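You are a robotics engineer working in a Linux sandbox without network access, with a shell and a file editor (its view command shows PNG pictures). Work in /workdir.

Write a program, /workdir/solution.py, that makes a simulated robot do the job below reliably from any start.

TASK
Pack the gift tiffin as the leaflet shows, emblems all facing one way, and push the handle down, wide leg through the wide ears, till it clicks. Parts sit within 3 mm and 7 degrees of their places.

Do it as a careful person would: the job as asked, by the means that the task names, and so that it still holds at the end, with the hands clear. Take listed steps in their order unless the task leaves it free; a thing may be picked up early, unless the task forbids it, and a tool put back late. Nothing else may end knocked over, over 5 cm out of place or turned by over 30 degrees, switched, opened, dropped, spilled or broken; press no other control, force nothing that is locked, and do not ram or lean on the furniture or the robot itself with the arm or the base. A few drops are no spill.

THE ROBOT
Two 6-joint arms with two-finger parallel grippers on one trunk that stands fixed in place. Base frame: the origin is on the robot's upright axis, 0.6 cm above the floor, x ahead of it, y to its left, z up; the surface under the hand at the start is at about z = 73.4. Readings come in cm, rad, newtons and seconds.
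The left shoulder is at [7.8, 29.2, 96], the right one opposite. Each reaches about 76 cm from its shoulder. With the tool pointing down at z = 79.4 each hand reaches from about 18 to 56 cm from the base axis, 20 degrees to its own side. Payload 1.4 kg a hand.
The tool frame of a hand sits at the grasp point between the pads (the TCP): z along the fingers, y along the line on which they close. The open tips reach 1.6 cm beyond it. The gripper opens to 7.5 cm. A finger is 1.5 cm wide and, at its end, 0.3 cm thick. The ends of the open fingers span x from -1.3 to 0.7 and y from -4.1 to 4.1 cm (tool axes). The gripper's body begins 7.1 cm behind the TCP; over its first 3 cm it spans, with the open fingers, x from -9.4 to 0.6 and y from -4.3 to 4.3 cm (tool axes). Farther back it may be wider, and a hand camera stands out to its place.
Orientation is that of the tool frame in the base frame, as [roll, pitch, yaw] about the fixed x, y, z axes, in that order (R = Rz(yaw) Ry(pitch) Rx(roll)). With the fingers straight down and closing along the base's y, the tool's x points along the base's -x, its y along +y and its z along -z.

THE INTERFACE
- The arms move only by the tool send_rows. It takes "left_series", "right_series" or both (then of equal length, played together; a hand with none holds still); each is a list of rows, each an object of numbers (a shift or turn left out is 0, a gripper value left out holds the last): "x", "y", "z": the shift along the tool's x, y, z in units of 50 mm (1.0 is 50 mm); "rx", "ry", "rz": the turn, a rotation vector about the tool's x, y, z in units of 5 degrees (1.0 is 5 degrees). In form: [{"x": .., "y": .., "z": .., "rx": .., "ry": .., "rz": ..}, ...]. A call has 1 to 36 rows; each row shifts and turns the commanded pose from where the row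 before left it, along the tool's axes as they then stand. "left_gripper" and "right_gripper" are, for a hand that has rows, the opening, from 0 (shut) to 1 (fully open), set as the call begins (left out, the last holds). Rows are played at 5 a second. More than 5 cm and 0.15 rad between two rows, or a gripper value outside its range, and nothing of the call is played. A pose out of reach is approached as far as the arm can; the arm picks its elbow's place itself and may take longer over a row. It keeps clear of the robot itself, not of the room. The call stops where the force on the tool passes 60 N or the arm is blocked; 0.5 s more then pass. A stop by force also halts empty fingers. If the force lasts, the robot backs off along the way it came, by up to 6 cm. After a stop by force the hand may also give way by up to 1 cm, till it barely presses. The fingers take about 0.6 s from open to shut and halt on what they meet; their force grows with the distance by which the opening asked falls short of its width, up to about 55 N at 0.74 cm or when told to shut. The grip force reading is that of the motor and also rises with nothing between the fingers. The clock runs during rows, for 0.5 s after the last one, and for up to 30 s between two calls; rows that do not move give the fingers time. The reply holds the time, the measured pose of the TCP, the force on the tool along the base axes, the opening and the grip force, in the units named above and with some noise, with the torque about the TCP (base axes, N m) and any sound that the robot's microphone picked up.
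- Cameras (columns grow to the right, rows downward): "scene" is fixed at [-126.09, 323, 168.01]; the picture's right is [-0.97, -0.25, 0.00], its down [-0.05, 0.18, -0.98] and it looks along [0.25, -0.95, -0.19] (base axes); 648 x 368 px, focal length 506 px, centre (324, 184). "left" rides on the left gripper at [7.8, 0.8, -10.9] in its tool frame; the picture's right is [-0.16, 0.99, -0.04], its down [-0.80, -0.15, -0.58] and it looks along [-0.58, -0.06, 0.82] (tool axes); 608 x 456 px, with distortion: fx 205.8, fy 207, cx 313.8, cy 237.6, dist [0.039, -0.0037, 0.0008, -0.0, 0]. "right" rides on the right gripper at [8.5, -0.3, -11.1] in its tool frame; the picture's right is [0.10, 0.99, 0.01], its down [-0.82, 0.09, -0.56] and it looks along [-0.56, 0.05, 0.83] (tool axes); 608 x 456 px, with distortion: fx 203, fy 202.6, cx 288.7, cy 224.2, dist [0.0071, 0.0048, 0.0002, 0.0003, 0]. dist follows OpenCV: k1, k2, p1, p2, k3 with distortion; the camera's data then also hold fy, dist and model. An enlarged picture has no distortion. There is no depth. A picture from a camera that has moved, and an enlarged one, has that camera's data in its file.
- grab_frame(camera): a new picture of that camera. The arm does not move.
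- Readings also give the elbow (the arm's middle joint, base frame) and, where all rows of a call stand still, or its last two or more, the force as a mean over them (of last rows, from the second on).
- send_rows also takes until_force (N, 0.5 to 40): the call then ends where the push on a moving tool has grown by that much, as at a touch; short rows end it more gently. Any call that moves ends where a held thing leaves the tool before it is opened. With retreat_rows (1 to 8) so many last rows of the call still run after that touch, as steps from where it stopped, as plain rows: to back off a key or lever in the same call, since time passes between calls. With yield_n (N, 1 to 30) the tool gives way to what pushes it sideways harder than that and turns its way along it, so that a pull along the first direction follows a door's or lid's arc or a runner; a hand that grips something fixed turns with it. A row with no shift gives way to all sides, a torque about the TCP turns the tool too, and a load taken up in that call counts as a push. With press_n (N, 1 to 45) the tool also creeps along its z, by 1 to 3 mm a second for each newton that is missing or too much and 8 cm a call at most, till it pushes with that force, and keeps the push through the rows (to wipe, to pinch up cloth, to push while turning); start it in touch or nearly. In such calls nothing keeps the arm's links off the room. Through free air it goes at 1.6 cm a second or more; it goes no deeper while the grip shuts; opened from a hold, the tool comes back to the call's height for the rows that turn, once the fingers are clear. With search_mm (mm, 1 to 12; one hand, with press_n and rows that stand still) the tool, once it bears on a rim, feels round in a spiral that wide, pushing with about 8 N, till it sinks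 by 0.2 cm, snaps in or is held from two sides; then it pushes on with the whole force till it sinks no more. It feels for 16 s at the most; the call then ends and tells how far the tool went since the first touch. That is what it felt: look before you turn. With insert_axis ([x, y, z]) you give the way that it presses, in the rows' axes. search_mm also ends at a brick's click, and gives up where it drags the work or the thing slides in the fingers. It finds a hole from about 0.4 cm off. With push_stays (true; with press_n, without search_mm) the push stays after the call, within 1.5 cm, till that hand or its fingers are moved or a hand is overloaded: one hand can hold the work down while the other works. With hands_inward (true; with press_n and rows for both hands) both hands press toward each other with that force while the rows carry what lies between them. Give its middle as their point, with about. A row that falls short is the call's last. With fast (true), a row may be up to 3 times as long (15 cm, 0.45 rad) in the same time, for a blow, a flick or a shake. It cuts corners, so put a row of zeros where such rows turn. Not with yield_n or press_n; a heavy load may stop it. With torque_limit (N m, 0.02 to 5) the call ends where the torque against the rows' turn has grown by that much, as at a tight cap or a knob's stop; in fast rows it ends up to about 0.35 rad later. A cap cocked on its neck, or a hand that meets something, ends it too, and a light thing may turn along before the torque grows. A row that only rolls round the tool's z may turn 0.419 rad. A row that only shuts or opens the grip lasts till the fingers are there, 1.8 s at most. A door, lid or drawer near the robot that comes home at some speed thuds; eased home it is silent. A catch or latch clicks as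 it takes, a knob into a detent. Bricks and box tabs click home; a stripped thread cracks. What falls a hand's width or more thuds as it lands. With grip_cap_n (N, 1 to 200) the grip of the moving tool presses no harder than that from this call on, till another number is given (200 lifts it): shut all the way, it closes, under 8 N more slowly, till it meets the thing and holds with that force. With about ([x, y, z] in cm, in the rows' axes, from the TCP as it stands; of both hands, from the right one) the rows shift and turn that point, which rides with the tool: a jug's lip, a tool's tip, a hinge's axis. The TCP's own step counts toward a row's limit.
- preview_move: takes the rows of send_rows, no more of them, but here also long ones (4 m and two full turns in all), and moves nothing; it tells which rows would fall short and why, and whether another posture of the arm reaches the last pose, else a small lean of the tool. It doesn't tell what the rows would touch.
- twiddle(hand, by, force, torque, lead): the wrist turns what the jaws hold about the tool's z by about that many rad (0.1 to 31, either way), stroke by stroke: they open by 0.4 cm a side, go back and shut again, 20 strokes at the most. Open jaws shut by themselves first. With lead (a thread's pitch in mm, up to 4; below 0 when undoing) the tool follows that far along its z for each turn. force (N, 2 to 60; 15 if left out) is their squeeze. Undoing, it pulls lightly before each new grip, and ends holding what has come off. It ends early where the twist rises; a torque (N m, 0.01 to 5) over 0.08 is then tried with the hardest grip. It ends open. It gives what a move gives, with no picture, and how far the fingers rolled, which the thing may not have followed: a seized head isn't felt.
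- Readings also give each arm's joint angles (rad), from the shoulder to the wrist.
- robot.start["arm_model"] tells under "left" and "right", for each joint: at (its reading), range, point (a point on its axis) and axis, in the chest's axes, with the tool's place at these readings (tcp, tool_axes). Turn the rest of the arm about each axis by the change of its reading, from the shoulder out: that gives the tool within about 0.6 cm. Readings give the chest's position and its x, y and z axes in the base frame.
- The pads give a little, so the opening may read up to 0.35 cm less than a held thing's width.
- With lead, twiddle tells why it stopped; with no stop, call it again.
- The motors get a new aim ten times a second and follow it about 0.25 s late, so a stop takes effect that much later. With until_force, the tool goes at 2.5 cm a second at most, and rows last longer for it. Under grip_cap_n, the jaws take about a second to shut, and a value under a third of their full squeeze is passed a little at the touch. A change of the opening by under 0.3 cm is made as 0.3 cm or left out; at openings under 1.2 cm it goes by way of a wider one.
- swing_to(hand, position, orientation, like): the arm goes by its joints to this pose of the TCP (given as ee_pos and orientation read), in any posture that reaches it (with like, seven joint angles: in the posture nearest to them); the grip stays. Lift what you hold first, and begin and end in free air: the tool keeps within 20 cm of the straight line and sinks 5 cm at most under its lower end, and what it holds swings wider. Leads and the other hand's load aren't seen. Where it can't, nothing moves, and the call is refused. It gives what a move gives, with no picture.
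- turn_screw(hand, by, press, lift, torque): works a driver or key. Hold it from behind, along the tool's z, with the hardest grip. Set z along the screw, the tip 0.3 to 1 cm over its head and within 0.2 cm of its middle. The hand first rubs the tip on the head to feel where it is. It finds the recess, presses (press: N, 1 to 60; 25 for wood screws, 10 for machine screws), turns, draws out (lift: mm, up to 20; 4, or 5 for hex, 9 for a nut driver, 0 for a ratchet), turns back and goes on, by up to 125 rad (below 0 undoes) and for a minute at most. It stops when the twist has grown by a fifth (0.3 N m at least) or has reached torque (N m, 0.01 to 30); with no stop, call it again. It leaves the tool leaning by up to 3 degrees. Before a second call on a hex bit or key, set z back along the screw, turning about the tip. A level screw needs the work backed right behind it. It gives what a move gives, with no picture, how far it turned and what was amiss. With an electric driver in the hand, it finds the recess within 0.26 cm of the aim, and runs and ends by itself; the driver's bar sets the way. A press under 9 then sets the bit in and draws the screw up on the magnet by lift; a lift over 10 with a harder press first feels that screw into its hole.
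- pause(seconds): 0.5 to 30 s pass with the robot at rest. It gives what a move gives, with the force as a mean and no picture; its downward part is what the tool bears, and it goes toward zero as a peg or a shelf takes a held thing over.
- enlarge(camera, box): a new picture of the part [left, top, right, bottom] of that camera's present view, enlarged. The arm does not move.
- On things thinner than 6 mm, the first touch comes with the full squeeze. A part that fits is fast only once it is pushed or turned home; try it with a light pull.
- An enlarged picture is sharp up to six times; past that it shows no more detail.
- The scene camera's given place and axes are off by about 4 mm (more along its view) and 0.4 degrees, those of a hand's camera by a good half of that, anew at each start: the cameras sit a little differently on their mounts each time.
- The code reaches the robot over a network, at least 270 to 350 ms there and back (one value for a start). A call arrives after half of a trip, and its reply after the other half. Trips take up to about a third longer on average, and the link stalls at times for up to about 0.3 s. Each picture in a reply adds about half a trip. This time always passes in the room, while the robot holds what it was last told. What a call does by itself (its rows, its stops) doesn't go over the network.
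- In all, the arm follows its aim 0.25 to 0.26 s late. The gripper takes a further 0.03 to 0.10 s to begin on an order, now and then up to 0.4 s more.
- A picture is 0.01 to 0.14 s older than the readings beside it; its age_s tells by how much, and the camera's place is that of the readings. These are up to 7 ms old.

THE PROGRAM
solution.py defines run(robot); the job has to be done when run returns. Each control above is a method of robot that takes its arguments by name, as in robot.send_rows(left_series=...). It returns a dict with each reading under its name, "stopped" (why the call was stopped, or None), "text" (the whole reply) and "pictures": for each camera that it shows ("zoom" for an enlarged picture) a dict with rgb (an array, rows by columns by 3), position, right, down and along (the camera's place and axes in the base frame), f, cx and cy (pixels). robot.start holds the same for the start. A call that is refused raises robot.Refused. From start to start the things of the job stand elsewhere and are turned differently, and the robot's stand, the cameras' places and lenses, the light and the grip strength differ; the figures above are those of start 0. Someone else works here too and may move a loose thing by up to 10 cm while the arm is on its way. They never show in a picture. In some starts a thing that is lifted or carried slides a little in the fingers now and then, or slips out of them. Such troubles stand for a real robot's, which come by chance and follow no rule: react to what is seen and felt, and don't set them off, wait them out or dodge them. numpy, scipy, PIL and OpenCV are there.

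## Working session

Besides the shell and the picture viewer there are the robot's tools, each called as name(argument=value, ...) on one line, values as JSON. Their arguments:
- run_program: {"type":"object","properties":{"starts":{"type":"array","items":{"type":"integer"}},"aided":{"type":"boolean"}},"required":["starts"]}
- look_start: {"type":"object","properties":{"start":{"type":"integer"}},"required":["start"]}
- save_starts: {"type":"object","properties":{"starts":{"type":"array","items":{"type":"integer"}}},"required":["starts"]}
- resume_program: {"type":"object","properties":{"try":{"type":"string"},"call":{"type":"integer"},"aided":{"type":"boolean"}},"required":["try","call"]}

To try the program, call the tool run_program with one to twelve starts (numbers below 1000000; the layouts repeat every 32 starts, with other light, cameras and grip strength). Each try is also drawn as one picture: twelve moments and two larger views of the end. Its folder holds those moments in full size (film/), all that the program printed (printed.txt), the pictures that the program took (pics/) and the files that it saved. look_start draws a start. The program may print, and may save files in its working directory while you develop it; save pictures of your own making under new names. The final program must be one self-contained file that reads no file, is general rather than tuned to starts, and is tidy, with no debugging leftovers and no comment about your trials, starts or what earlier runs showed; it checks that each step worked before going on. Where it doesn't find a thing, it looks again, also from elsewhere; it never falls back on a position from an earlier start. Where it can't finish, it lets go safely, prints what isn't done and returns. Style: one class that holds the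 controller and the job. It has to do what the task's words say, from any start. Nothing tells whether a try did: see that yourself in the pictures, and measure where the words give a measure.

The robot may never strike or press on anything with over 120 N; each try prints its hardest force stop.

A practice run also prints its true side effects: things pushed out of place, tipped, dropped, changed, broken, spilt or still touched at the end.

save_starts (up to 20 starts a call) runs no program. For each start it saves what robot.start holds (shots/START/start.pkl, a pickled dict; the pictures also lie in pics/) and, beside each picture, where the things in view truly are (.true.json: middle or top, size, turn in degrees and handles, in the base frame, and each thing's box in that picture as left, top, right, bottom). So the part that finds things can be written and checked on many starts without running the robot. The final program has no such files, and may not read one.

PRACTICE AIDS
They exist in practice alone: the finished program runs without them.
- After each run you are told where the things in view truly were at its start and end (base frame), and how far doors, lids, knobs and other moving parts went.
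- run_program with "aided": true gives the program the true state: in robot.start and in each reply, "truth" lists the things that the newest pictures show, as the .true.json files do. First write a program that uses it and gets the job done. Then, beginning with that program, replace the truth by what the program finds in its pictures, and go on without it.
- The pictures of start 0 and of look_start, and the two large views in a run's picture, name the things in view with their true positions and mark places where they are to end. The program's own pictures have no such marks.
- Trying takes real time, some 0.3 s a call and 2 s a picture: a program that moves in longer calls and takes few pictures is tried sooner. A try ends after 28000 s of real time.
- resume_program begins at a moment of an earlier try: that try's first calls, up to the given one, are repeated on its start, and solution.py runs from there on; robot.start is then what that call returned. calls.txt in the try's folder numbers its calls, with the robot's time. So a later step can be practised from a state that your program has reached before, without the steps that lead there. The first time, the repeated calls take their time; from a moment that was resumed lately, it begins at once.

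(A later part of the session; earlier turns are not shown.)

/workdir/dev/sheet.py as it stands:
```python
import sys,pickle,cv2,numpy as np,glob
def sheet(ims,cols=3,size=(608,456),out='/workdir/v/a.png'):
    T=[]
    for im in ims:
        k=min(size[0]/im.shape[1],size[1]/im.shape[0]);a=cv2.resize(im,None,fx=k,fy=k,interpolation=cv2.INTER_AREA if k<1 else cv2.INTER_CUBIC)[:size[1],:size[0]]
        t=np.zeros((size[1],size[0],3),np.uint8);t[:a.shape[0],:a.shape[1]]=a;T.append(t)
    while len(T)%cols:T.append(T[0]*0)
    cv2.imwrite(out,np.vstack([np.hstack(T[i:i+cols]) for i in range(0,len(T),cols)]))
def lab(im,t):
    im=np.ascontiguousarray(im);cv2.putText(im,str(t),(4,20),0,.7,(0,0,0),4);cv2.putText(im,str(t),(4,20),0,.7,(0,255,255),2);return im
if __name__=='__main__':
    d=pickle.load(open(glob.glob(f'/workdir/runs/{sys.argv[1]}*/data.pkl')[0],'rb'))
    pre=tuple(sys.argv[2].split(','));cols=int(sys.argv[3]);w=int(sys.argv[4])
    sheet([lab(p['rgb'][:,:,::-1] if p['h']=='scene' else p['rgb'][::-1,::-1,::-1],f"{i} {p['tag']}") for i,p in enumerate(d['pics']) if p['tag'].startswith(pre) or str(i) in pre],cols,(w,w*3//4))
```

run_program(starts=[0,2], aided=true)

```text
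start 0: the program ran to its end; ended at 483 s after 229 calls; force stops 0; side effects: none; picture: runs/016_start0/film.png
truly, at the start (base frame, cm): deep tiffin tin middle [44.9, 11.5, 77.2], turned -83.0 degrees; choco cookie tub middle [45.3, -6.3, 75.0], turned -150.0 degrees; choco cookie tub middle [48.6, -25.1, 75.0], turned -126.0 degrees; yellow tiffin tin middle [52.6, 61.6, 75.8], turned 147.0 degrees; cheese cookie tub middle [62.3, 20.3, 75.0], turned -90.0 degrees; red tiffin tin middle [37.1, 44.8, 75.8], turned 34.0 degrees; jam cookie tub middle [38.2, 28.2, 75.0], turned -88.0 degrees; tiffin lid middle [53.4, 41.3, 74.9], turned -103.0 degrees; tiffin handle middle [66.5, -5.1, 82.6], turned -94.0 degrees
truly, at the end (base frame, cm): deep tiffin tin middle [42.4, 7.9, 77.2], turned -43.0 degrees; choco cookie tub middle [42.6, 8.0, 75.4], turned -141.0 degrees; choco cookie tub middle [42.5, 8.1, 78.5], turned -95.0 degrees; yellow tiffin tin middle [42.3, 7.8, 82.7], turned -43.0 degrees; cheese cookie tub middle [42.3, 7.7, 82.6], turned -106.0 degrees; red tiffin tin middle [42.3, 7.7, 86.9], turned -44.0 degrees; jam cookie tub middle [42.2, 7.7, 86.8], turned -109.0 degrees; tiffin lid middle [53.6, 41.1, 74.9], turned -102.0 degrees; tiffin handle middle [66.5, -5.1, 82.6], turned -94.0 degrees; leaflet middle [77.1, 49.4, 87.0], turned -85.0 degrees
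3.49] y1.0 l0.2 mf 118/56 s0.989 t73.51 ERR[-1.29 0.28 0.07]
 222  471      . [0.12 -0.02 0.04 0.02 -0.21 -0.45] z80.1 F [-1 -2 2] w4.22
 223  471   see l lid sup 1.00 sh 1.00 #6 [52.13 41.56 73.49] y0.9 l0.1 mf 118/57 s0.989 t73.51 ERR[-1.27 0.26 0.07]
 224  473      . [0.07 -0.05 0.02 0.02 -0.21 -0.48] z79.3 F [-4 -0 2] w4.22
 224  473   settled in 1 [0.07 -0.05 0.02 0.02 -0.21 -0.48] F [-4 -0 2]
 225  475      . [-0.07 -0.09 -0.03 -0.05 -0.17 -0.50] z77.9 F [-0 -1 2] w4.22
 226  476      . [-0.01 -0.06 0.01 -0.03 -0.04 -0.48] z76.9 F [1 -1 2] w4.22
 226  476   settled in 1 [-0.01 -0.06 0.01 -0.03 -0.04 -0.48] F [1 -1 2]
 228  480      . [-0.04 0.04 0.52 0.10 -0.11 -0.33] z78.9 F [1 -2 -2] w1.94
 229  483   !! stopped in row 4 (left hand): the held thing left the tool; the commanded pose is now the measured one
 229  483   RAISE in send the left hand stopped: stopped in row 4 (left hand): the held thing left the tool; the commanded pose is now the measured one
olution.py", line 1397, in new
    r = old(self, *a, **k)
  File "solution.py", line 1249, in bring
    self.pick(thing, plan)
    ~~~~~~~~~^^^^^^^^^^^^^
  File "solution.py", line 1397, in new
    r = old(self, *a, **k)
  File "solution.py", line 1156, in pick
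    self.lower(arm, self.aim(arm), (1.5, 3.5, CARRY) if thing.shape is HANDLE else (2, CARRY))
    ~~~~~~~~~~^^^^^^^^^^^^^^^^^^^^^^^^^^^^^^^^^^^^^^^^^^^^^^^^^^^^^^^^^^^^^^^^^^^^^^^^^^^^^^^^
  File "solution.py", line 954, in lower
    self.step(arm, shift(z=height) @ goal)
    ~~~~~~~~~^^^^^^^^^^^^^^^^^^^^^^^^^^^^^
  File "solution.py", line 1397, in new
    r = old(self, *a, **k)
  File "solution.py", line 941, in step
    self.follow(arm, straight(arm.name, self.aim(arm), goal, pace=0.35), **options)
    ~~~~~~~~~~~^^^^^^^^^^^^^^^^^^^^^^^^^^^^^^^^^^^^^^^^^^^^^^^^^^^^^^^^^^^^^^^^^^^^
  File "solution.py", line 1397, in new
    r = old(self, *a, **k)
  File "solution.py", line 928, in follow
    self.send(arm, (joints + arm.lead).clip(JOINT_LOW + 0.005, JOINT_HIGH - 0.005), **options)
    ~~~~~~~~~^^^^^^^^^^^^^^^^^^^^^^^^^^^^^^^^^^^^^^^^^^^^^^^^^^^^^^^^^^^^^^^^^^^^^^^^^^^^^^^^^
  File "solution.py", line 1397, in new
    r = old(self, *a, **k)
  File "solution.py", line 921, in send
    raise RuntimeError(f"the {arm.name} hand stopped: {self.reading['stopped'] or 'out of reach'}")
RuntimeError: the left hand stopped: stopped in row 4 (left hand): the held thing left the tool; the commanded pose is now the measured one

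 229  483  END cpu 44

start 2: the program ran to its end; ended at 96 s after 40 calls; force stops 0; side effects: none; picture: runs/016_start2/film.png
truly, at the start (base frame, cm): deep tiffin tin middle [29.3, 27.6, 77.3], turned -121.0 degrees; choco cookie tub middle [39.6, -18.9, 75.1], turned -100.0 degrees; choco cookie tub middle [56.3, 28.9, 75.1], turned -154.0 degrees; yellow tiffin tin middle [26.6, 45.5, 76.0], turned 82.0 degrees; cheese cookie tub middle [41.3, -4.5, 75.1], turned 63.0 degrees; red tiffin tin middle [27.9, 70.4, 76.0], turned -94.0 degrees; jam cookie tub middle [40.0, 14.0, 75.1], turned 64.0 degrees; tiffin lid middle [42.3, 45.1, 75.1], turned 115.0 degrees; tiffin handle middle [56.0, 12.4, 82.7], turned -84.0 degrees; handle stand middle [56.3, 12.4, 75.6], turned -84.0 degrees
truly, at the end (base frame, cm): deep tiffin tin middle [29.3, 27.6, 77.3], turned -121.0 degrees; choco cookie tub middle [39.6, -18.9, 75.1], turned -100.0 degrees; choco cookie tub middle [56.3, 28.9, 75.1], turned -154.0 degrees; yellow tiffin tin middle [26.6, 45.5, 76.0], turned 82.0 degrees; cheese cookie tub middle [41.3, -4.5, 75.1], turned 63.0 degrees; red tiffin tin middle [27.9, 70.4, 76.0], turned -94.0 degrees; jam cookie tub middle [40.0, 14.0, 75.1], turned 64.0 degrees; tiffin lid middle [42.3, 45.1, 75.1], turned 115.0 degrees; tiffin handle middle [56.0, 12.4, 82.7], turned -84.0 degrees
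4   29   went l [26.0 53.9 100.6] q [0.87 0.10 0.06 1.20 -0.04 0.04] miss [-0.0 -0.1 -0.0 -0.4 0.1 -0.4]
  15   29   see l lid sup 0.99 sh 1.00 #2 [43.05 45.85 73.88] y2.1 l0.0 mf 11/7 s0.992 t73.87 ERR[0.75 0.75 0.27]
  15   29   SEARCH
  17   29    see l red tin sup 0.93 sh 0.99 lead 36 #5 [28.31 70.97 73.88] y-93.6 l0.1 mf 14/8 s0.986 t73.87 ERR[0.42 0.56 0.25] dyaw 0.4
  18   29    NOT l second choco tub sup 0.46 sh 0.74
  20   41   went r [36.7 -15.7 101.9] q [0.44 -0.02 0.15 0.95 -0.00 0.00] miss [0.2 0.1 -0.0 -0.3 -0.6 0.5]
  21   41   see r cheese tub sup 0.81 sh 1.00 #0 [42.46 -3.47 74.06] y2.4 l0.0 mf 15/9 s0.986 t74.06 ERR[1.16 1.03 0.49]
  21   41   SEARCH
  23   41    see r deep tin sup 0.87 sh 0.89 lead 19 #6 [30.70 28.64 73.64] y-123.1 l0.1 mf 19/10 s0.986 t73.64 ERR[1.39 1.04 0.04] dyaw -2.1
  24   49   went r [33.0 -22.8 99.0] q [0.26 0.16 0.04 1.30 0.00 -0.02] miss [-0.1 -0.1 -0.0 -0.4 0.2 0.4]
  25   49   see r jam tub sup 0.92 sh 1.00 #1 [38.92 -18.61 73.76] y-3.9 l0.0 mf 25/11 s0.985 t73.76 ERR[-1.08 -32.61 0.19]
  25   49   SEARCH
  27   55   went r [36.7 -38.2 100.9] q [-0.26 0.00 0.12 1.05 -0.03 0.05] miss [0.1 -0.1 0.0 -0.2 -0.5 -0.8]
  27   55   SEARCH
  29   61   went r [34.2 -6.3 103.4] q [0.73 -0.17 0.31 0.61 -0.05 0.08] miss [0.2 0.1 0.1 -0.1 -0.7 0.2]
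  29   61   SEARCH
  32   76   went l [37.5 11.8 103.2] q [-0.50 -0.06 0.23 0.75 -0.05 0.04] miss [0.2 -0.1 0.2 -0.2 -0.6 0.2]
  32   76   SEARCH
  34   82   went l [39.2 42.1 102.7] q [0.35 -0.03 0.17 0.85 -0.03 0.02] miss [-0.1 -0.0 -0.0 -0.5 0.4 -0.0]
  34   82   SEARCH
  36   88   went l [31.3 39.2 98.5] q [0.35 0.29 -0.06 1.48 -0.04 0.02] miss [-0.0 -0.1 0.0 -0.2 0.1 -0.2]
  36   88   SEARCH
  38   94   went l [17.7 62.2 102.1] q [1.20 -0.01 0.15 0.95 -0.02 0.00] miss [0.2 0.3 0.1 0.6 -0.2 -0.4]
  38   94   SEARCH
  40   94    NOT l second choco tub sup 0.37 sh 1.00
  40   94   RAISE in survey not found: second choco tub, yellow tin
Traceback (most recent call last):
  File "solution.py", line 1480, in run
    _run(proxy)
    ~~~~^^^^^^^
  File "solution.py", line 1324, in run
    TiffinPacker(robot).pack()
    ~~~~~~~~~~~~~~~~~~~~~~~~^^
  File "solution.py", line 1301, in pack
    self.survey(first=True)
    ~~~~~~~~~~~^^^^^^^^^^^^
  File "solution.py", line 1397, in new
    r = old(self, *a, **k)
  File "solution.py", line 900, in survey
    raise RuntimeError("not found: " + ", ".join(missing))
RuntimeError: not found: second choco tub, yellow tin

  40   94  END cpu 21
```

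```bash
cd /workdir; grep -v "   \. " runs/016_start0/printed.txt | cut -c1-170 | head -175
```

```text
   2    0  SURVEY
   4    9   went l [33.0 22.8 99.0] q [-0.26 0.20 -0.00 1.38 -0.00 0.00] miss [0.2 -0.1 -0.0 -0.4 -0.1 -0.3]
   4    9   SEARCH
   6    9    see l deep tin sup 0.93 sh 0.64 lead 18 #0 [43.94 11.31 73.55] y-83.9 l0.0 mf 1/1 s0.990 t73.55 ERR[-0.96 -0.19 0.06] dyaw -0.9
   7    9    see l yellow tin sup 0.95 sh 0.95 lead 16 #1 [52.76 61.48 73.57] y145.9 l0.0 mf 1/2 s0.990 t73.56 ERR[0.16 -0.12 0.14] dyaw -1.1
   8    9    see l red tin sup 0.88 sh 1.00 lead 36 #2 [36.77 44.87 73.55] y32.8 l0.0 mf 1/3 s0.990 t73.55 ERR[-0.33 0.07 0.13] dyaw -1.2
   9    9    see l first choco tub sup 0.93 sh 0.87 #3 [43.78 -6.59 73.60] y1.9 l0.0 mf 2/4 s0.990 t73.57 ERR[-1.52 -0.29 0.13]
  10    9    see l cheese tub sup 0.94 sh 1.00 #4 [61.48 19.75 73.58] y2.7 l0.0 mf 3/5 s0.990 t73.57 ERR[-0.82 -0.55 0.11]
  11    9    see l jam tub sup 0.92 sh 1.00 #5 [37.47 28.24 73.62] y7.8 l0.0 mf 4/6 s0.989 t73.60 ERR[-0.73 0.04 0.15]
  12    9    see l lid sup 0.86 sh 1.00 #6 [53.01 40.94 73.67] y-0.4 l0.1 mf 7/7 s0.989 t73.61 ERR[-0.39 -0.36 0.25]
  13   22   went l [39.3 24.1 101.9] q [-0.17 -0.03 0.16 0.90 -0.00 -0.00] miss [0.2 -0.1 0.1 -0.4 -0.7 -0.3]
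  14   22   see l deep tin sup 0.84 sh 1.00 lead 21 #0 [44.05 11.34 73.54] y-82.5 l0.1 mf 9/8 s0.997 t73.53 ERR[-0.86 -0.16 0.08] dyaw 0.5
  15   22   see l lid sup 0.94 sh 1.00 #6 [52.37 41.41 73.69] y0.9 l0.1 mf 11/9 s0.992 t73.64 ERR[-1.03 0.11 0.28]
  16   22   see l first choco tub sup 0.99 sh 1.00 #3 [44.30 -6.45 73.66] y5.0 l0.1 mf 12/10 s0.994 t73.62 ERR[-1.01 -0.15 0.20]
  16   22   SEARCH
  18   22    see l handle sup 0.86 sh 0.75 lead 82 #7 [65.94 -5.12 74.51] y-93.4 l1.7 mf 13/11 s0.994 t73.62 ERR[-0.80 -0.04 0.11] dyaw 0.6 tilt 2
  19   32   went l [26.0 53.9 100.6] q [0.87 0.08 0.06 1.11 0.00 0.02] miss [-0.1 -0.1 -0.1 -0.5 0.0 0.2]
  20   32   see l lid sup 0.99 sh 1.00 #6 [52.16 41.44 73.56] y1.0 l0.2 mf 16/12 s0.996 t73.62 ERR[-1.23 0.14 0.15]
  21   32   see l red tin sup 0.91 sh 1.00 lead 30 #2 [35.75 44.91 73.56] y34.3 l0.1 mf 18/13 s0.994 t73.60 ERR[-1.35 0.11 0.14] dyaw 0.3
  21   32   SEARCH
  24   41   went r [36.7 -15.7 101.9] q [0.44 -0.02 0.15 0.95 -0.00 0.00] miss [0.2 -0.0 0.0 -0.2 -0.4 0.3]
  25   41   see r deep tin sup 0.83 sh 1.00 lead 18 #0 [43.94 11.61 73.45] y-82.2 l0.0 mf 19/14 s0.993 t73.45 ERR[-0.96 0.11 -0.03] dyaw 0.8
  26   41   see r first choco tub sup 0.94 sh 1.00 #3 [44.38 -6.31 73.55] y7.1 l0.0 mf 20/15 s0.992 t73.52 ERR[-0.92 -0.01 0.09]
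  26   41   SEARCH
  28   41    see r second choco tub sup 0.97 sh 1.00 #8 [47.79 -25.07 73.56] y-2.2 l0.0 mf 21/16 s0.992 t73.55 ERR[-0.81 0.03 0.10]
  29   48   went r [33.0 -22.8 99.0] q [0.27 0.20 -0.01 1.34 0.00 0.01] miss [-0.0 -0.0 -0.0 -0.1 0.2 -0.2]
  30   48   see r deep tin sup 0.79 sh 1.00 lead 21 #0 [43.66 11.55 73.58] y-82.4 l0.1 mf 23/17 s0.991 t73.62 ERR[-1.23 0.05 0.09] dyaw 0.6
  31   48   see r second choco tub sup 0.94 sh 1.00 #8 [47.26 -25.33 73.61] y-2.9 l0.1 mf 25/18 s0.992 t73.62 ERR[-1.34 -0.23 0.15]
  31   48  SITE [41.00 8.00 73.62] y-42.6 l0.0 model [-0.008 -0.379] [-2 -10 1 51 -4 -24 0 1 3 1 0 0 0 2 2 0 0 -0 0 -1 -0] [2 -13 1 44 -6 7 0 0 2 0 -0 -0 -0 -2 0 0 0 -0 1
  31   48  PICK deep tin left cost 1.5 tilt 20 to [41.00 8.00 73.62] y-42.6 l0.0
  34   66   went l [39.3 10.3 86.5] q [-0.51 0.41 0.23 0.60 -0.21 0.66] miss [0.1 -0.2 -0.1 -0.3 -0.2 -0.6]
  35   66   see l deep tin sup 0.92 sh 0.91 lead 30 #0 [43.32 11.19 73.87] y-82.7 l0.2 mf 39/19 s0.981 t73.85 ERR[-1.57 -0.30 0.35] dyaw 0.3
  37   69   see l deep tin sup 0.92 sh 0.88 lead 28 #0 [43.28 11.21 73.86] y-82.7 l0.2 mf 42/20 s0.979 t73.86 ERR[-1.61 -0.28 0.33] dyaw 0.3
  38   72   settled in 1 [0.01 0.04 -0.07 -0.03 0.12 -0.09] F [-1 0 2]
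  40   75   settled in 1 [0.05 -0.01 -0.02 -0.14 0.09 -0.14] F [-1 -0 2]
  44   81   load deep tin sup 0.96 sh 0.82 lead 25 [43.25 11.38 79.77] y-79.4 l1.0 moved [0.05 -0.04 -0.13 -2.33 -0.40 -2.70] w0.38 ERR[-1.41 -0.24 0.44] dyaw -0.4 tilt 1
  44   81  PUT_DOWN
  45   86   went l [38.5 4.4 86.5] q [-0.66 0.47 0.14 0.57 0.03 -0.10] miss [0.3 0.0 -0.1 0.1 -0.8 1.0]
  46   86   load deep tin sup 0.96 sh 0.82 lead 20 [40.63 7.98 79.71] y-43.7 l0.9 moved [-0.01 0.01 -0.01 -0.06 -0.02 0.08] w0.38 ERR[-1.41 -0.22 0.48] dyaw 0.3 tilt 1
  47   90   settled in 1 [-0.08 0.11 -0.10 0.29 -0.57 0.80] F [-0 -1 1]
  49   93   LET_GO
  52   97   see l deep tin sup 0.87 sh 1.00 lead 29 #9 [41.12 7.89 73.94] y-43.5 l0.0 mf 44/21 s0.979 t73.88 ERR[-1.38 -0.11 0.41] dyaw 0.5
  52   97  PICK first choco tub left cost 1.7 tilt 20 to [41.12 7.89 74.43] y-43.5 l0.0
  53  102   went l [43.3 -6.0 83.8] q [-0.77 0.91 -0.50 0.75 0.04 -0.09] miss [-0.4 0.2 -0.1 1.0 0.2 0.2]
  54  102   see l first choco tub sup 0.98 sh 1.00 #3 [43.70 -6.46 73.83] y6.9 l0.1 mf 47/22 s0.983 t73.80 ERR[-1.60 -0.16 0.36]
  56  105   see l first choco tub sup 0.98 sh 1.00 #3 [43.70 -6.47 73.82] y7.6 l0.0 mf 48/23 s0.983 t73.80 ERR[-1.60 -0.17 0.35]
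  57  107   settled in 1 [0.03 -0.10 0.08 -0.22 -0.78 0.66] F [-0 2 2]
  59  111   settled in 1 [0.04 -0.06 0.06 -0.34 -0.76 0.68] F [2 -1 1]
  63  118   load first choco tub sup 0.96 sh 0.79 [43.77 -6.60 79.49] y7.3 l0.8 moved [-0.25 0.02 0.15 0.33 0.41 -0.11] w5.28 ERR[-1.41 -0.21 0.51]
  63  118  STACK
  64  122   went l [40.6 8.3 89.1] q [-0.57 0.42 0.10 0.65 0.04 -0.03] miss [0.0 -0.2 -0.1 -1.2 -0.9 0.1]
  65  122   load first choco tub sup 0.94 sh 0.79 [41.20 8.14 85.26] y16.3 l1.4 moved [-0.01 0.00 0.02 0.15 -0.09 -0.06] w5.28 ERR[-1.27 0.01 0.48] tilt 1
  65  122   see l deep tin sup 0.87 sh 0.76 lead 19 #9 [41.19 8.00 73.82] y-43.7 l0.1 mf 49/24 s0.983 t73.80 ERR[-1.30 -0.00 0.31] dyaw 0.3
  66  125   settled in 1 [-0.11 0.04 -0.33 0.37 0.44 0.15] F [-5 3 1]
  67  125   load first choco tub sup 0.93 sh 0.78 [41.35 7.90 83.50] y16.2 l0.1 moved [0.02 0.00 -0.03 0.04 0.39 -0.01] w5.28 ERR[-1.36 0.00 0.32] tilt 1
  67  125   see l deep tin sup 0.87 sh 0.76 lead 22 #9 [41.12 7.98 73.80] y-43.7 l0.2 mf 51/25 s0.983 t73.80 ERR[-1.37 -0.02 0.29] dyaw 0.3
  73  136   settled in 2 [-0.00 -0.03 0.02 0.28 0.22 0.01] F [-2 -0 3]
  73  136   LET_GO
  76  142  IS_SEATED
  77  147   went l [40.4 5.3 89.2] q [-0.73 0.80 -0.50 1.27 0.07 0.89] miss [-0.2 0.3 0.4 1.0 0.3 -0.2]
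  78  147   see l deep tin sup 0.89 sh 1.00 lead 32 #10 [40.96 7.92 73.85] y-43.5 l0.0 mf 53/26 s0.984 t73.79 ERR[-1.44 -0.08 0.34] dyaw -0.5
  78  147   see l first choco tub sup 0.96 sh 1.00 #11 [41.17 8.11 74.74] y16.3 l0.6 mf 53/27 s0.984 t73.79 ERR[-1.43 -0.01 0.87]
first choco tub offset [0.21 0.19 0.4 ] 59.84060422208871 0.6431564319278135
  78  147  PICK second choco tub right cost 1.9 tilt 20 to [40.96 7.92 77.39] y-43.5 l0.0
  81  164   went r [46.3 -25.3 83.2] q [0.11 0.50 0.23 0.45 0.04 -0.10] miss [0.2 0.2 -0.0 0.2 -0.5 0.6]
  82  164   see r second choco tub sup 0.99 sh 1.00 #8 [47.18 -24.98 73.67] y-4.1 l0.0 mf 55/28 s0.984 t73.68 ERR[-1.42 0.12 0.20]
  84  167   see r second choco tub sup 0.99 sh 1.00 #8 [47.21 -25.01 73.64] y-4.1 l0.0 mf 55/29 s0.984 t73.65 ERR[-1.39 0.09 0.17]
  86  171   settled in 2 [-0.02 -0.02 0.07 0.01 0.10 -0.89] F [1 -0 2]
  88  174   settled in 1 [0.01 -0.04 -0.03 -0.01 0.23 -0.89] F [0 0 4]
  92  181   load second choco tub sup 1.00 sh 0.74 [47.26 -25.03 79.35] y-4.3 l0.5 moved [-0.10 -0.02 0.13 -0.31 0.19 0.12] w5.28 ERR[-1.22 -0.04 0.17]
  92  181  STACK
  93  187   went r [40.7 7.7 88.6] q [0.83 0.85 -0.58 0.90 -0.03 0.08] miss [-0.1 -0.2 -0.3 -0.8 0.5 -1.0]
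  94  187   load second choco tub sup 0.96 sh 0.74 [41.20 8.17 85.43] y27.6 l0.3 moved [0.04 -0.00 -0.04 0.16 0.71 -0.06] w5.28 ERR[-1.10 0.06 0.45] tilt 1
  94  187   see r deep tin sup 0.77 sh 0.84 lead 26 #10 [41.15 8.14 73.64] y-43.4 l0.1 mf 58/30 s0.986 t73.60 ERR[-1.25 0.14 0.14] dyaw -0.4
  98  195   settled in 4 [-0.02 -0.04 0.02 0.09 0.14 -0.11] F [6 5 -2]
  99  195   load second choco tub sup 0.94 sh 0.76 [41.22 8.17 82.96] y26.5 l0.8 moved [-0.03 -0.01 0.05 0.22 -0.51 -0.09] w5.28 ERR[-1.20 0.07 0.39] tilt 1
  99  195   see r deep tin sup 0.82 sh 0.83 lead 38 #10 [41.15 8.17 73.67] y-43.4 l0.1 mf 61/31 s0.986 t73.59 ERR[-1.25 0.16 0.17] dyaw -0.4
 104  205   settled in 2 [-0.03 0.02 0.01 0.19 0.30 0.05] F [1 0 2]
 105  206   LET_GO
 108  212  IS_SEATED
 109  215   went r [39.0 6.2 94.7] q [0.83 0.91 -0.96 1.31 0.00 -0.00] miss [-0.3 -0.2 0.2 -0.5 1.2 1.0]
 110  215   see r deep tin sup 0.89 sh 1.00 lead 38 #12 [41.09 8.18 73.59] y-43.3 l0.1 mf 63/32 s0.986 t73.59 ERR[-1.31 0.17 0.09] dyaw -0.3
 110  215   see r second choco tub sup 0.90 sh 1.00 #13 [41.04 8.17 77.47] y26.6 l0.4 mf 63/33 s0.986 t73.59 ERR[-1.36 0.06 0.50]
second choco tub offset [-0.04 -0.01  0.33] 69.83733065046702 0.35834584246639406
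 110  215  PICK yellow tin left cost 2.8 tilt 20 to [41.09 8.18 80.47] y-43.3 l0.0
 112  231   went l [47.4 59.1 83.7] q [0.58 1.03 -0.75 1.19 0.35 -1.43] miss [-0.4 -0.1 0.1 0.1 1.2 0.4]
 113  231   see l yellow tin sup 0.91 sh 0.97 lead 26 #1 [51.39 61.75 73.42] y146.9 l0.1 mf 75/34 s0.988 t73.55 ERR[-1.20 0.16 -0.01] dyaw -0.1
 115  234   see l yellow tin sup 0.93 sh 0.91 lead 24 #1 [51.48 61.83 73.40] y146.9 l0.1 mf 81/35 s0.989 t73.53 ERR[-1.12 0.23 -0.03] dyaw -0.1
 116  237   settled in 1 [-0.01 0.08 -0.06 0.27 -0.07 0.13] F [-0 1 2]
 118  241   settled in 1 [0.02 -0.02 -0.03 0.17 0.01 0.11] F [-1 1 2]
 122  247   load yellow tin sup 0.96 sh 0.73 lead 20 [51.74 61.98 79.53] y145.0 l2.1 moved [-0.07 -0.09 -0.06 2.34 -0.65 1.21] w0.38 ERR[-1.02 0.42 0.10] dyaw 0.0 tilt 2
 122  247  STACK
 124  261   went l [45.2 10.1 89.1] q [-0.47 0.56 -0.12 0.81 -0.20 0.78] miss [-0.4 -0.2 -0.2 -0.8 0.3 -1.1]
 125  261   load yellow tin sup 0.93 sh 0.75 lead 21 [41.49 8.60 85.04] y-42.9 l3.0 moved [0.23 0.01 -0.01 0.21 2.18 0.77] w0.34 ERR[-1.09 -0.02 0.11] dyaw 0.1 tilt 3
 125  261   see l deep tin sup 0.84 sh 0.60 lead 15 #12 [41.17 7.95 73.55] y-43.3 l0.1 mf 84/36 s0.989 t73.55 ERR[-1.23 -0.04 0.06] dyaw -0.3
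 128  268   settled in 3 [-0.03 0.02 0.11 -0.17 -0.20 0.47] F [0 -1 -4]
 129  268   load yellow tin sup 0.93 sh 0.74 lead 19 [41.19 8.01 82.86] y-43.7 l0.4 moved [0.02 0.01 -0.01 -0.09 0.11 -0.00] w0.34 ERR[-1.00 0.19 0.24] dyaw 0.3 tilt 1
 129  268   see l deep tin sup 0.84 sh 0.60 lead 22 #12 [41.28 8.08 73.52] y-43.1 l0.0 mf 89/37 s0.989 t73.53 ERR[-1.12 0.08 0.03] dyaw -0.1
 132  275   settled in 3 [0.02 0.01 0.05 -0.00 0.30 0.33] F [0 0 1]
 134  277   LET_GO
 137  283  IS_SEATED
 138  283   see l yellow tin sup 0.92 sh 0.98 lead 27 #14 [41.12 8.07 80.48] y-43.7 l1.0 mf 89/38 s0.989 t73.53 ERR[-1.15 0.08 0.15] dyaw 0.3
yellow tin offset [-0.16 -0.01  0.05] -0.5591975727157236 0.986686259182314
 138  283  PICK cheese tub left cost 2.1 tilt 28 to [41.12 8.07 80.98] y-43.7 l0.0
 139  290   went l [60.4 20.6 82.9] q [-0.18 0.92 -0.47 0.57 -0.00 0.04] miss [-0.4 0.3 -0.1 0.7 1.1 0.6]
 140  290   see l cheese tub sup 0.99 sh 1.00 #4 [60.96 20.68 73.44] y9.0 l0.1 mf 96/39 s0.989 t73.52 ERR[-1.34 0.38 -0.03]
 142  293   see l cheese tub sup 0.99 sh 1.00 #4 [60.99 20.54 73.40] y3.9 l0.1 mf 101/40 s0.990 t73.50 ERR[-1.31 0.24 -0.07]
 143  296   settled in 1 [0.08 -0.08 -0.01 -0.10 0.04 -1.56] F [-0 -0 3]
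 145  299   settled in 1 [0.05 -0.04 0.05 -0.08 -0.13 -1.53] F [-6 1 2]
 149  307   load cheese tub sup 0.99 sh 0.71 [61.24 20.45 79.21] y3.9 l0.8 moved [-0.43 -0.05 0.11 -0.04 0.42 0.02] w5.24 ERR[-1.04 0.25 -0.06]
 149  307  STACK
 150  312   went l [40.3 8.5 92.5] q [-0.58 0.25 0.22 0.55 0.05 -0.06] miss [-0.0 -0.1 0.0 0.1 -0.2 -0.5]
 151  312   load cheese tub sup 0.97 sh 0.69 [41.10 8.10 89.22] y-13.1 l0.6 moved [0.02 0.01 -0.01 0.08 0.36 -0.04] w5.24 ERR[-1.09 0.09 0.25]
 151  312   see l yellow tin sup 0.94 sh 0.75 lead 17 #14 [41.13 7.98 80.49] y-43.7 l0.8 mf 102/41 s0.990 t73.49 ERR[-1.14 0.00 0.17] dyaw 0.3
 154  318   settled in 3 [0.02 0.04 0.07 0.17 -0.06 -0.38] F [-2 -0 0]
 155  318   load cheese tub sup 0.97 sh 0.70 [41.12 7.93 87.15] y-13.4 l0.2 moved [-0.02 -0.01 0.02 -0.01 -0.18 0.01] w5.24 ERR[-1.08 0.04 0.19] tilt 1
 155  318   see l yellow tin sup 0.95 sh 0.73 lead 21 #14 [41.13 8.00 80.46] y-43.8 l0.8 mf 103/42 s0.990 t73.49 ERR[-1.14 0.02 0.14] dyaw 0.2
 159  326   settled in 1 [-0.02 -0.02 0.00 0.16 0.33 -0.25] F [0 0 2]
 159  326   LET_GO
 162  332  IS_SEATED
 163  339   went l [39.2 6.1 93.3] q [-0.78 0.59 -0.31 1.26 0.09 1.38] miss [-0.2 0.3 0.1 0.9 0.7 -0.1]
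 164  339   see l yellow tin sup 0.90 sh 1.00 lead 27 #15 [41.17 8.10 80.44] y-43.7 l0.0 mf 103/43 s0.990 t73.49 ERR[-1.03 0.20 0.12] dyaw 0.3
 164  339   see l cheese tub sup 0.95 sh 1.00 #16 [41.11 8.02 81.45] y-13.8 l1.0 mf 103/44 s0.990 t73.49 ERR[-1.08 0.24 0.39]
cheese tub offset [-0.06 -0.09  0.52] 29.881430173017744 1.0197800740514242
 164  339  PICK red tin left cost 1.5 tilt 20 to [41.17 8.10 84.68] y-43.7 l0.0
 166  354   went l [37.8 41.1 83.7] q [0.31 0.26 0.56 0.37 0.10 -0.24] miss [-0.1 0.1 0.0 -0.5 0.3 0.9]
 167  354   see l red tin sup 0.94 sh 0.98 lead 25 #2 [35.81 45.12 73.47] y34.3 l0.1 mf 105/45 s0.990 t73.48 ERR[-1.28 0.32 0.05] dyaw 0.3
 169  357   see l red tin sup 0.95 sh 0.90 lead 25 #2 [35.84 45.10 73.49] y34.2 l0.1 mf 106/46 s0.990 t73.48 ERR[-1.26 0.30 0.06] dyaw 0.2
 170  360   settled in 1 [0.01 -0.04 -0.01 -0.13 0.01 -0.17] F [0 0 3]
 172  364   settled in 1 [-0.01 -0.02 0.03 -0.14 0.02 -0.17] F [-0 -0 2]
 176  370   load red tin sup 0.97 sh 0.83 lead 25 [35.81 45.14 79.50] y34.8 l0.9 moved [-0.01 0.13 -0.11 -1.07 -0.04 -0.06] w0.38 ERR[-1.17 0.30 0.08] dyaw -0.2 tilt 1
 176  370  STACK
 177  377   went l [37.7 5.3 93.4] q [-0.66 0.36 0.01 0.81 -0.05 0.12] miss [-0.0 0.0 -0.2 0.3 0.3 -1.1]
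 178  377   load red tin sup 0.94 sh 0.84 lead 22 [41.09 8.10 88.96] y-44.3 l1.1 moved [0.19 -0.01 0.33 0.78 -0.75 1.50] w0.34 ERR[-0.94 0.04 0.14] dyaw -0.3 tilt 1
 178  377   see l yellow tin sup 0.74 sh 0.58 lead 4 #15 [41.18 7.99 80.41] y-44.0 l0.0 mf 109/47 s0.990 t73.48 ERR[-1.02 0.09 0.09] dyaw -0.0
 180  382   settled in 2 [0.08 -0.00 0.21 0.05 -0.20 0.41] F [1 -0 -3]
 181  382   load red tin sup 0.95 sh 0.84 lead 22 [41.06 8.00 86.95] y-44.4 l0.2 moved [-0.00 0.01 -0.00 0.00 -0.04 0.07] w0.34 ERR[-1.03 0.09 0.23] dyaw -0.4
 181  382   see l yellow tin sup 0.80 sh 0.53 lead 15 #15 [41.21 7.95 80.42] y-43.9 l0.0 mf 111/48 s0.990 t73.48 ERR[-0.99 0.05 0.09] dyaw 0.1
 183  388   settled in 2 [0.05 -0.04 0.03 0.18 0.15 0.48] F [-2 2 0]
 185  390   LET_GO
 188  396  IS_SEATED
 189  396   see l red tin sup 0.90 sh 1.00 lead 24 #17 [41.10 8.00 84.73] y-44.4 l0.1 mf 111/49 s0.990 t73.48 ERR[-1.00 0.10 0.21] dyaw -0.4
red tin offset [-0.11  0.06  0.08] -0.44053649008590684 0.10466834640940957
 189  396  PICK jam tub left cost 1.7 tilt 20 to [41.10 8.00 85.23] y-44.4 l0.0
 190  402   went l [36.4 28.4 82.9] q [-0.06 0.16 0.72 0.30 -0.02 0.08] miss [-0.1 -0.0 -0.0 -0.2 0.6 0.7]
 191  402   see l jam tub sup 0.97 sh 1.00 #5 [36.93 28.42 73.55] y8.0 l0.0 mf 113/50 s0.989 t73.50 ERR[-1.27 0.22 0.08]
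 193  405   see l jam tub sup 0.98 sh 1.00 #5 [36.91 28.41 73.57] y7.3 l0.0 mf 114/51 s0.989 t73.51 ERR[-1.29 0.21 0.10]
 194  407   settled in 1 [0.02 -0.01 0.01 -0.14 0.00 -0.37] F [-1 -0 3]
 196  411   settled in 1 [-0.01 -0.04 0.00 -0.15 -0.09 -0.37] F [0 -0 3]
 200  418   load jam tub sup 0.96 sh 0.73 [36.74 28.44 79.50] y7.2 l0.5 moved [-0.02 0.02 -0.04 0.24 0.46 -0.09] w5.24 ERR[-1.24 0.14 0.23]
 200  418  STACK
 201  423   went l [40.7 8.2 96.8] q [-0.58 0.37 -0.14 0.94 0.03 -0.04] miss [-0.2 0.1 -0.2 0.5 0.5 0.1]
 202  423   load jam tub sup 0.94 sh 0.73 [41.28 7.86 93.65] y-14.4 l1.0 moved [-0.01 -0.00 0.02 0.34 -0.24 -0.13] w5.24 ERR[-1.04 0.18 0.18] tilt 1
 202  423   see l red tin sup 0.89 sh 0.74 lead 14 #17 [41.04 8.01 84.67] y-44.4 l0.0 mf 115/52 s0.989 t73.51 ERR[-1.06 0.11 0.14] dyaw -0.4
 205  430   settled in 3 [-0.12 0.08 -0.02 -0.06 0.32 -0.01] F [-6 5 -3]
 206  430   load jam tub sup 0.98 sh 0.73 [41.13 7.94 91.45] y-14.4 l0.4 moved [0.01 0.01 -0.01 -0.23 0.18 0.09] w5.24 ERR[-1.07 0.12 0.18] tilt 1
 206  430   see l red tin sup 0.92 sh 0.72 lead 18 #17 [41.04 7.95 84.66] y-44.5 l0.1 mf 116/53 s0.989 t73.51 ERR[-1.06 0.06 0.13] dyaw -0.5
 212  441   settled in 3 [0.02 0.01 -0.07 -0.45 -0.05 -0.13] F [-4 4 7]
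 213  442   LET_GO
 216  448  IS_SEATED
 217  455   went l [39.1 6.0 97.5] q [-0.78 0.60 -0.49 1.43 0.09 1.38] miss [-0.3 0.4 0.4 0.2 0.7 -0.9]
 218  455   see l red tin sup 0.88 sh 1.00 lead 31 #18 [41.30 7.92 84.68] y-44.1 l0.0 mf 116/54 s0.989 t73.50 ERR[-1.00 0.22 0.16] dyaw -0.1
 218  455   see l jam tub sup 1.00 sh 1.00 #19 [41.20 7.95 85.65] y-14.5 l1.3 mf 116/55 s0.989 t73.50 ERR[-0.98 0.28 0.38]
jam tub offset [-0.09  0.03  0.47] 29.598983732614723 1.3052174374623862
 218  455  PICK lid left cost 1.9 tilt 20 to [41.30 7.92 88.92] y-44.1 l0.0
 220  468   went l [51.6 41.4 82.8] q [0.24 0.71 -0.11 0.57 0.02 -0.02] miss [-0.2 -0.1 0.3 -0.8 0.1 -0.4]
 221  468   see l lid sup 0.99 sh 1.00 #6 [52.10 41.58 73.49] y1.0 l0.2 mf 118/56 s0.989 t73.51 ERR[-1.29 0.28 0.07]
 223  471   see l lid sup 1.00 sh 1.00 #6 [52.13 41.56 73.49] y0.9 l0.1 mf 118/57 s0.989 t73.51 ERR[-1.27 0.26 0.07]
 224  473   settled in 1 [0.07 -0.05 0.02 0.02 -0.21 -0.48] F [-4 -0 2]
 226  476   settled in 1 [-0.01 -0.06 0.01 -0.03 -0.04 -0.48] F [1 -1 2]
 229  483   !! stopped in row 4 (left hand): the held thing left the tool; the commanded pose is now the measured one
 229  483   RAISE in send the left hand stopped: stopped in row 4 (left hand): the held thing left the tool; the commanded pose is now the measured one
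olution.py", line 1397, in new
    r = old(self, *a, **k)
  File "solution.py", line 1249, in bring
```

View /workdir/runs/016_start0/film.png

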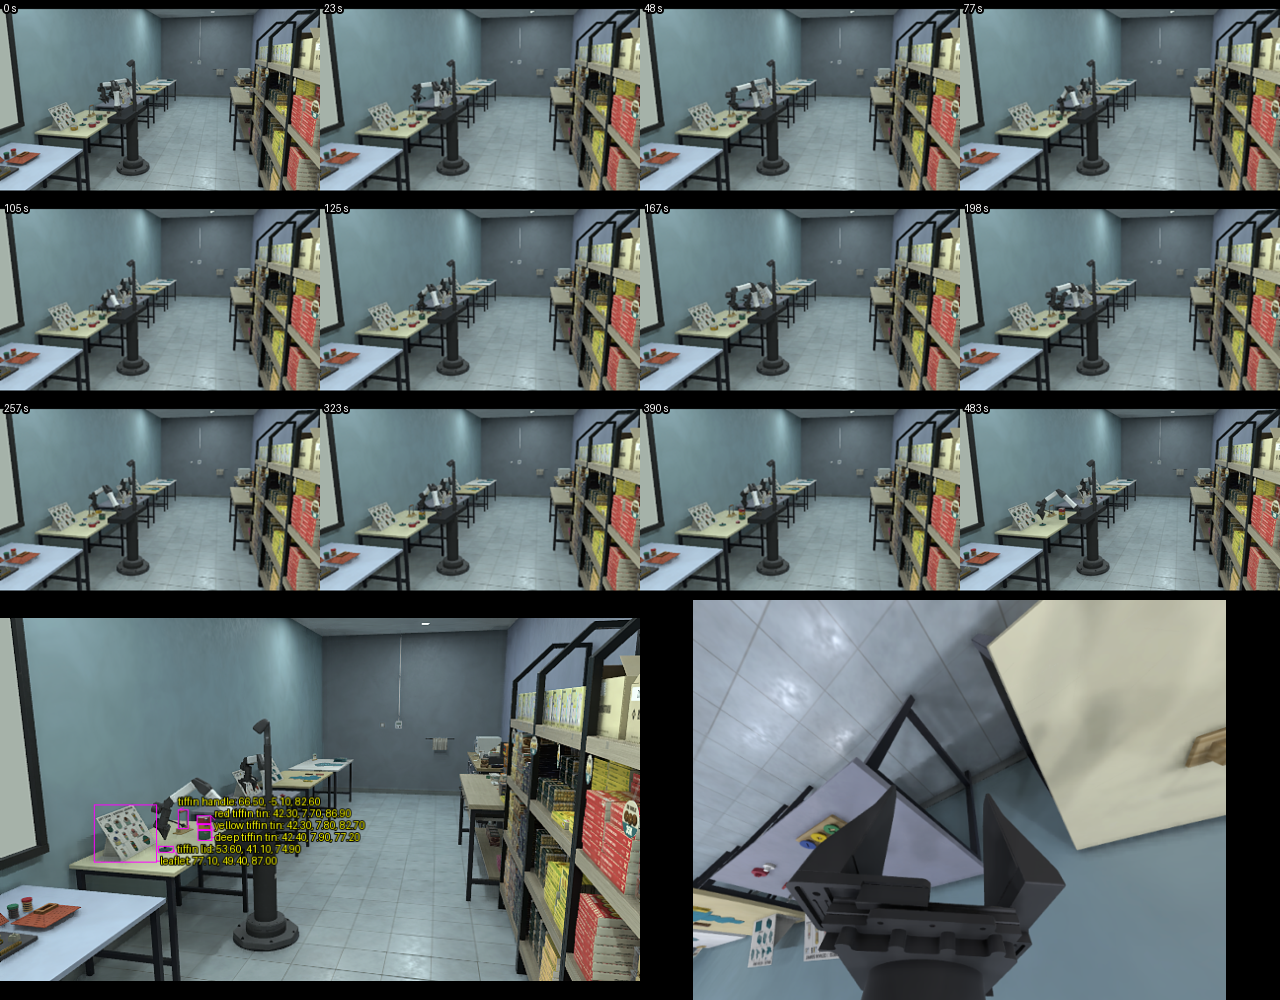

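```bash
cd /workdir; head -22 runs/016_start2/printed.txt | cut -c1-170; cat > dev/fits.py <<'E'
"""fits.py RUN from to [cols width]: sheet of fit overlays;  raw pictures with RAW=1"""
import sys,glob,cv2,os,pickle
from sheet import sheet,lab
def log(run):
    f=open(glob.glob(f'/workdir/runs/{run}/log.pkl')[0],'rb')
    while True:
        try: yield pickle.load(f)
        except EOFError: return
if __name__=='__main__':
    run=sys.argv[1];sel=eval(sys.argv[2]);cols=int(sys.argv[3]) if len(sys.argv)>3 else 4;w=int(sys.argv[4]) if len(sys.argv)>4 else 400
    if os.environ.get('RAW'): ims=[lab(p['rgb'][::-1,::-1,::-1],i) for i,(n,k,r) in enumerate(log(run)) if i in sel for p in r.get('pictures',{}).values()]
    else: ims=[lab(cv2.imread(f),f[-12:-8]) for f in sorted(glob.glob(f'/workdir/runs/{run}/fit_*.jpg')) if int(f[-12:-8]) in sel]
    sheet(ims,cols,(w,w*3//4));print(len(ims))
E
cd dev; RAW=1 python3 fits.py 016_start2 "[5,12,16,34]" 2 700; du -sh ../runs/016_start0
```

```text
   2    0  SURVEY
   4    8   went l [33.0 22.8 99.0] q [-0.26 0.20 -0.00 1.38 -0.00 0.00] miss [0.2 -0.1 0.0 -0.1 -0.4 0.2]
   4    8   SEARCH
   6    8    see l cheese tub sup 0.97 sh 1.00 #0 [40.77 -4.82 73.91] y1.1 l0.0 mf 1/1 s0.998 t73.92 ERR[-0.53 -0.32 0.36]
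   7    8    see l jam tub sup 0.99 sh 1.00 #1 [39.26 -18.97 73.92] y-3.1 l0.0 mf 1/2 s0.998 t73.90 ERR[-0.74 -32.97 0.36]
   8    8    see l lid sup 0.98 sh 1.00 #2 [43.99 45.58 73.80] y0.0 l0.0 mf 2/3 s0.996 t73.80 ERR[1.69 0.48 0.19]
   9    8    see l handle sup 0.81 sh 1.00 lead 101 #3 [57.62 12.23 74.62] y-85.6 l2.7 mf 6/4 s0.994 t73.82 ERR[1.23 -0.16 0.11] dyaw -1.6 tilt 2
  10   19   went l [39.3 24.1 101.9] q [-0.17 -0.01 0.16 0.99 -0.04 -0.00] miss [0.1 -0.2 0.1 -0.3 -0.3 -0.2]
  11   19   see l cheese tub sup 0.97 sh 1.00 #0 [42.71 -3.93 73.88] y1.9 l0.1 mf 9/5 s0.998 t73.85 ERR[1.41 0.57 0.33]
  11   19   SEARCH
  13   19    see l first choco tub sup 0.95 sh 1.00 #4 [57.00 29.83 73.87] y0.0 l0.0 mf 9/6 s0.997 t73.87 ERR[0.70 0.93 0.32]
  14   29   went l [26.0 53.9 100.6] q [0.87 0.10 0.06 1.20 -0.04 0.04] miss [-0.0 -0.1 -0.0 -0.4 0.1 -0.4]
  15   29   see l lid sup 0.99 sh 1.00 #2 [43.05 45.85 73.88] y2.1 l0.0 mf 11/7 s0.992 t73.87 ERR[0.75 0.75 0.27]
  15   29   SEARCH
  17   29    see l red tin sup 0.93 sh 0.99 lead 36 #5 [28.31 70.97 73.88] y-93.6 l0.1 mf 14/8 s0.986 t73.87 ERR[0.42 0.56 0.25] dyaw 0.4
  18   29    NOT l second choco tub sup 0.46 sh 0.74
  20   41   went r [36.7 -15.7 101.9] q [0.44 -0.02 0.15 0.95 -0.00 0.00] miss [0.2 0.1 -0.0 -0.3 -0.6 0.5]
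  21   41   see r cheese tub sup 0.81 sh 1.00 #0 [42.46 -3.47 74.06] y2.4 l0.0 mf 15/9 s0.986 t74.06 ERR[1.16 1.03 0.49]
  21   41   SEARCH
  23   41    see r deep tin sup 0.87 sh 0.89 lead 19 #6 [30.70 28.64 73.64] y-123.1 l0.1 mf 19/10 s0.986 t73.64 ERR[1.39 1.04 0.04] dyaw -2.1
  24   49   went r [33.0 -22.8 99.0] q [0.26 0.16 0.04 1.30 0.00 -0.02] miss [-0.1 -0.1 -0.0 -0.4 0.2 0.4]
  25   49   see r jam tub sup 0.92 sh 1.00 #1 [38.92 -18.61 73.76] y-3.9 l0.0 mf 25/11 s0.985 t73.76 ERR[-1.08 -32.61 0.19]
36M	../runs/016_start0Traceback (most recent call last):
  File "/workdir/dev/fits.py", line 11, in <module>
    if os.environ.get('RAW'): ims=[lab(p['rgb'][::-1,::-1,::-1],i) for i,(n,k,r) in enumerate(log(run)) if i in sel for p in r.get('pictures',{}).values()]
                                                                                    ~~~~~~~~~^^^^^^^^^^
  File "/workdir/dev/fits.py", line 5, in log
    f=open(glob.glob(f'/workdir/runs/{run}/log.pkl')[0],'rb')
           ~~~~~~~~~~~~~~~~~~~~~~~~~~~~~~~~~~~~~~~~~^^^
IndexError: list index out of range
```

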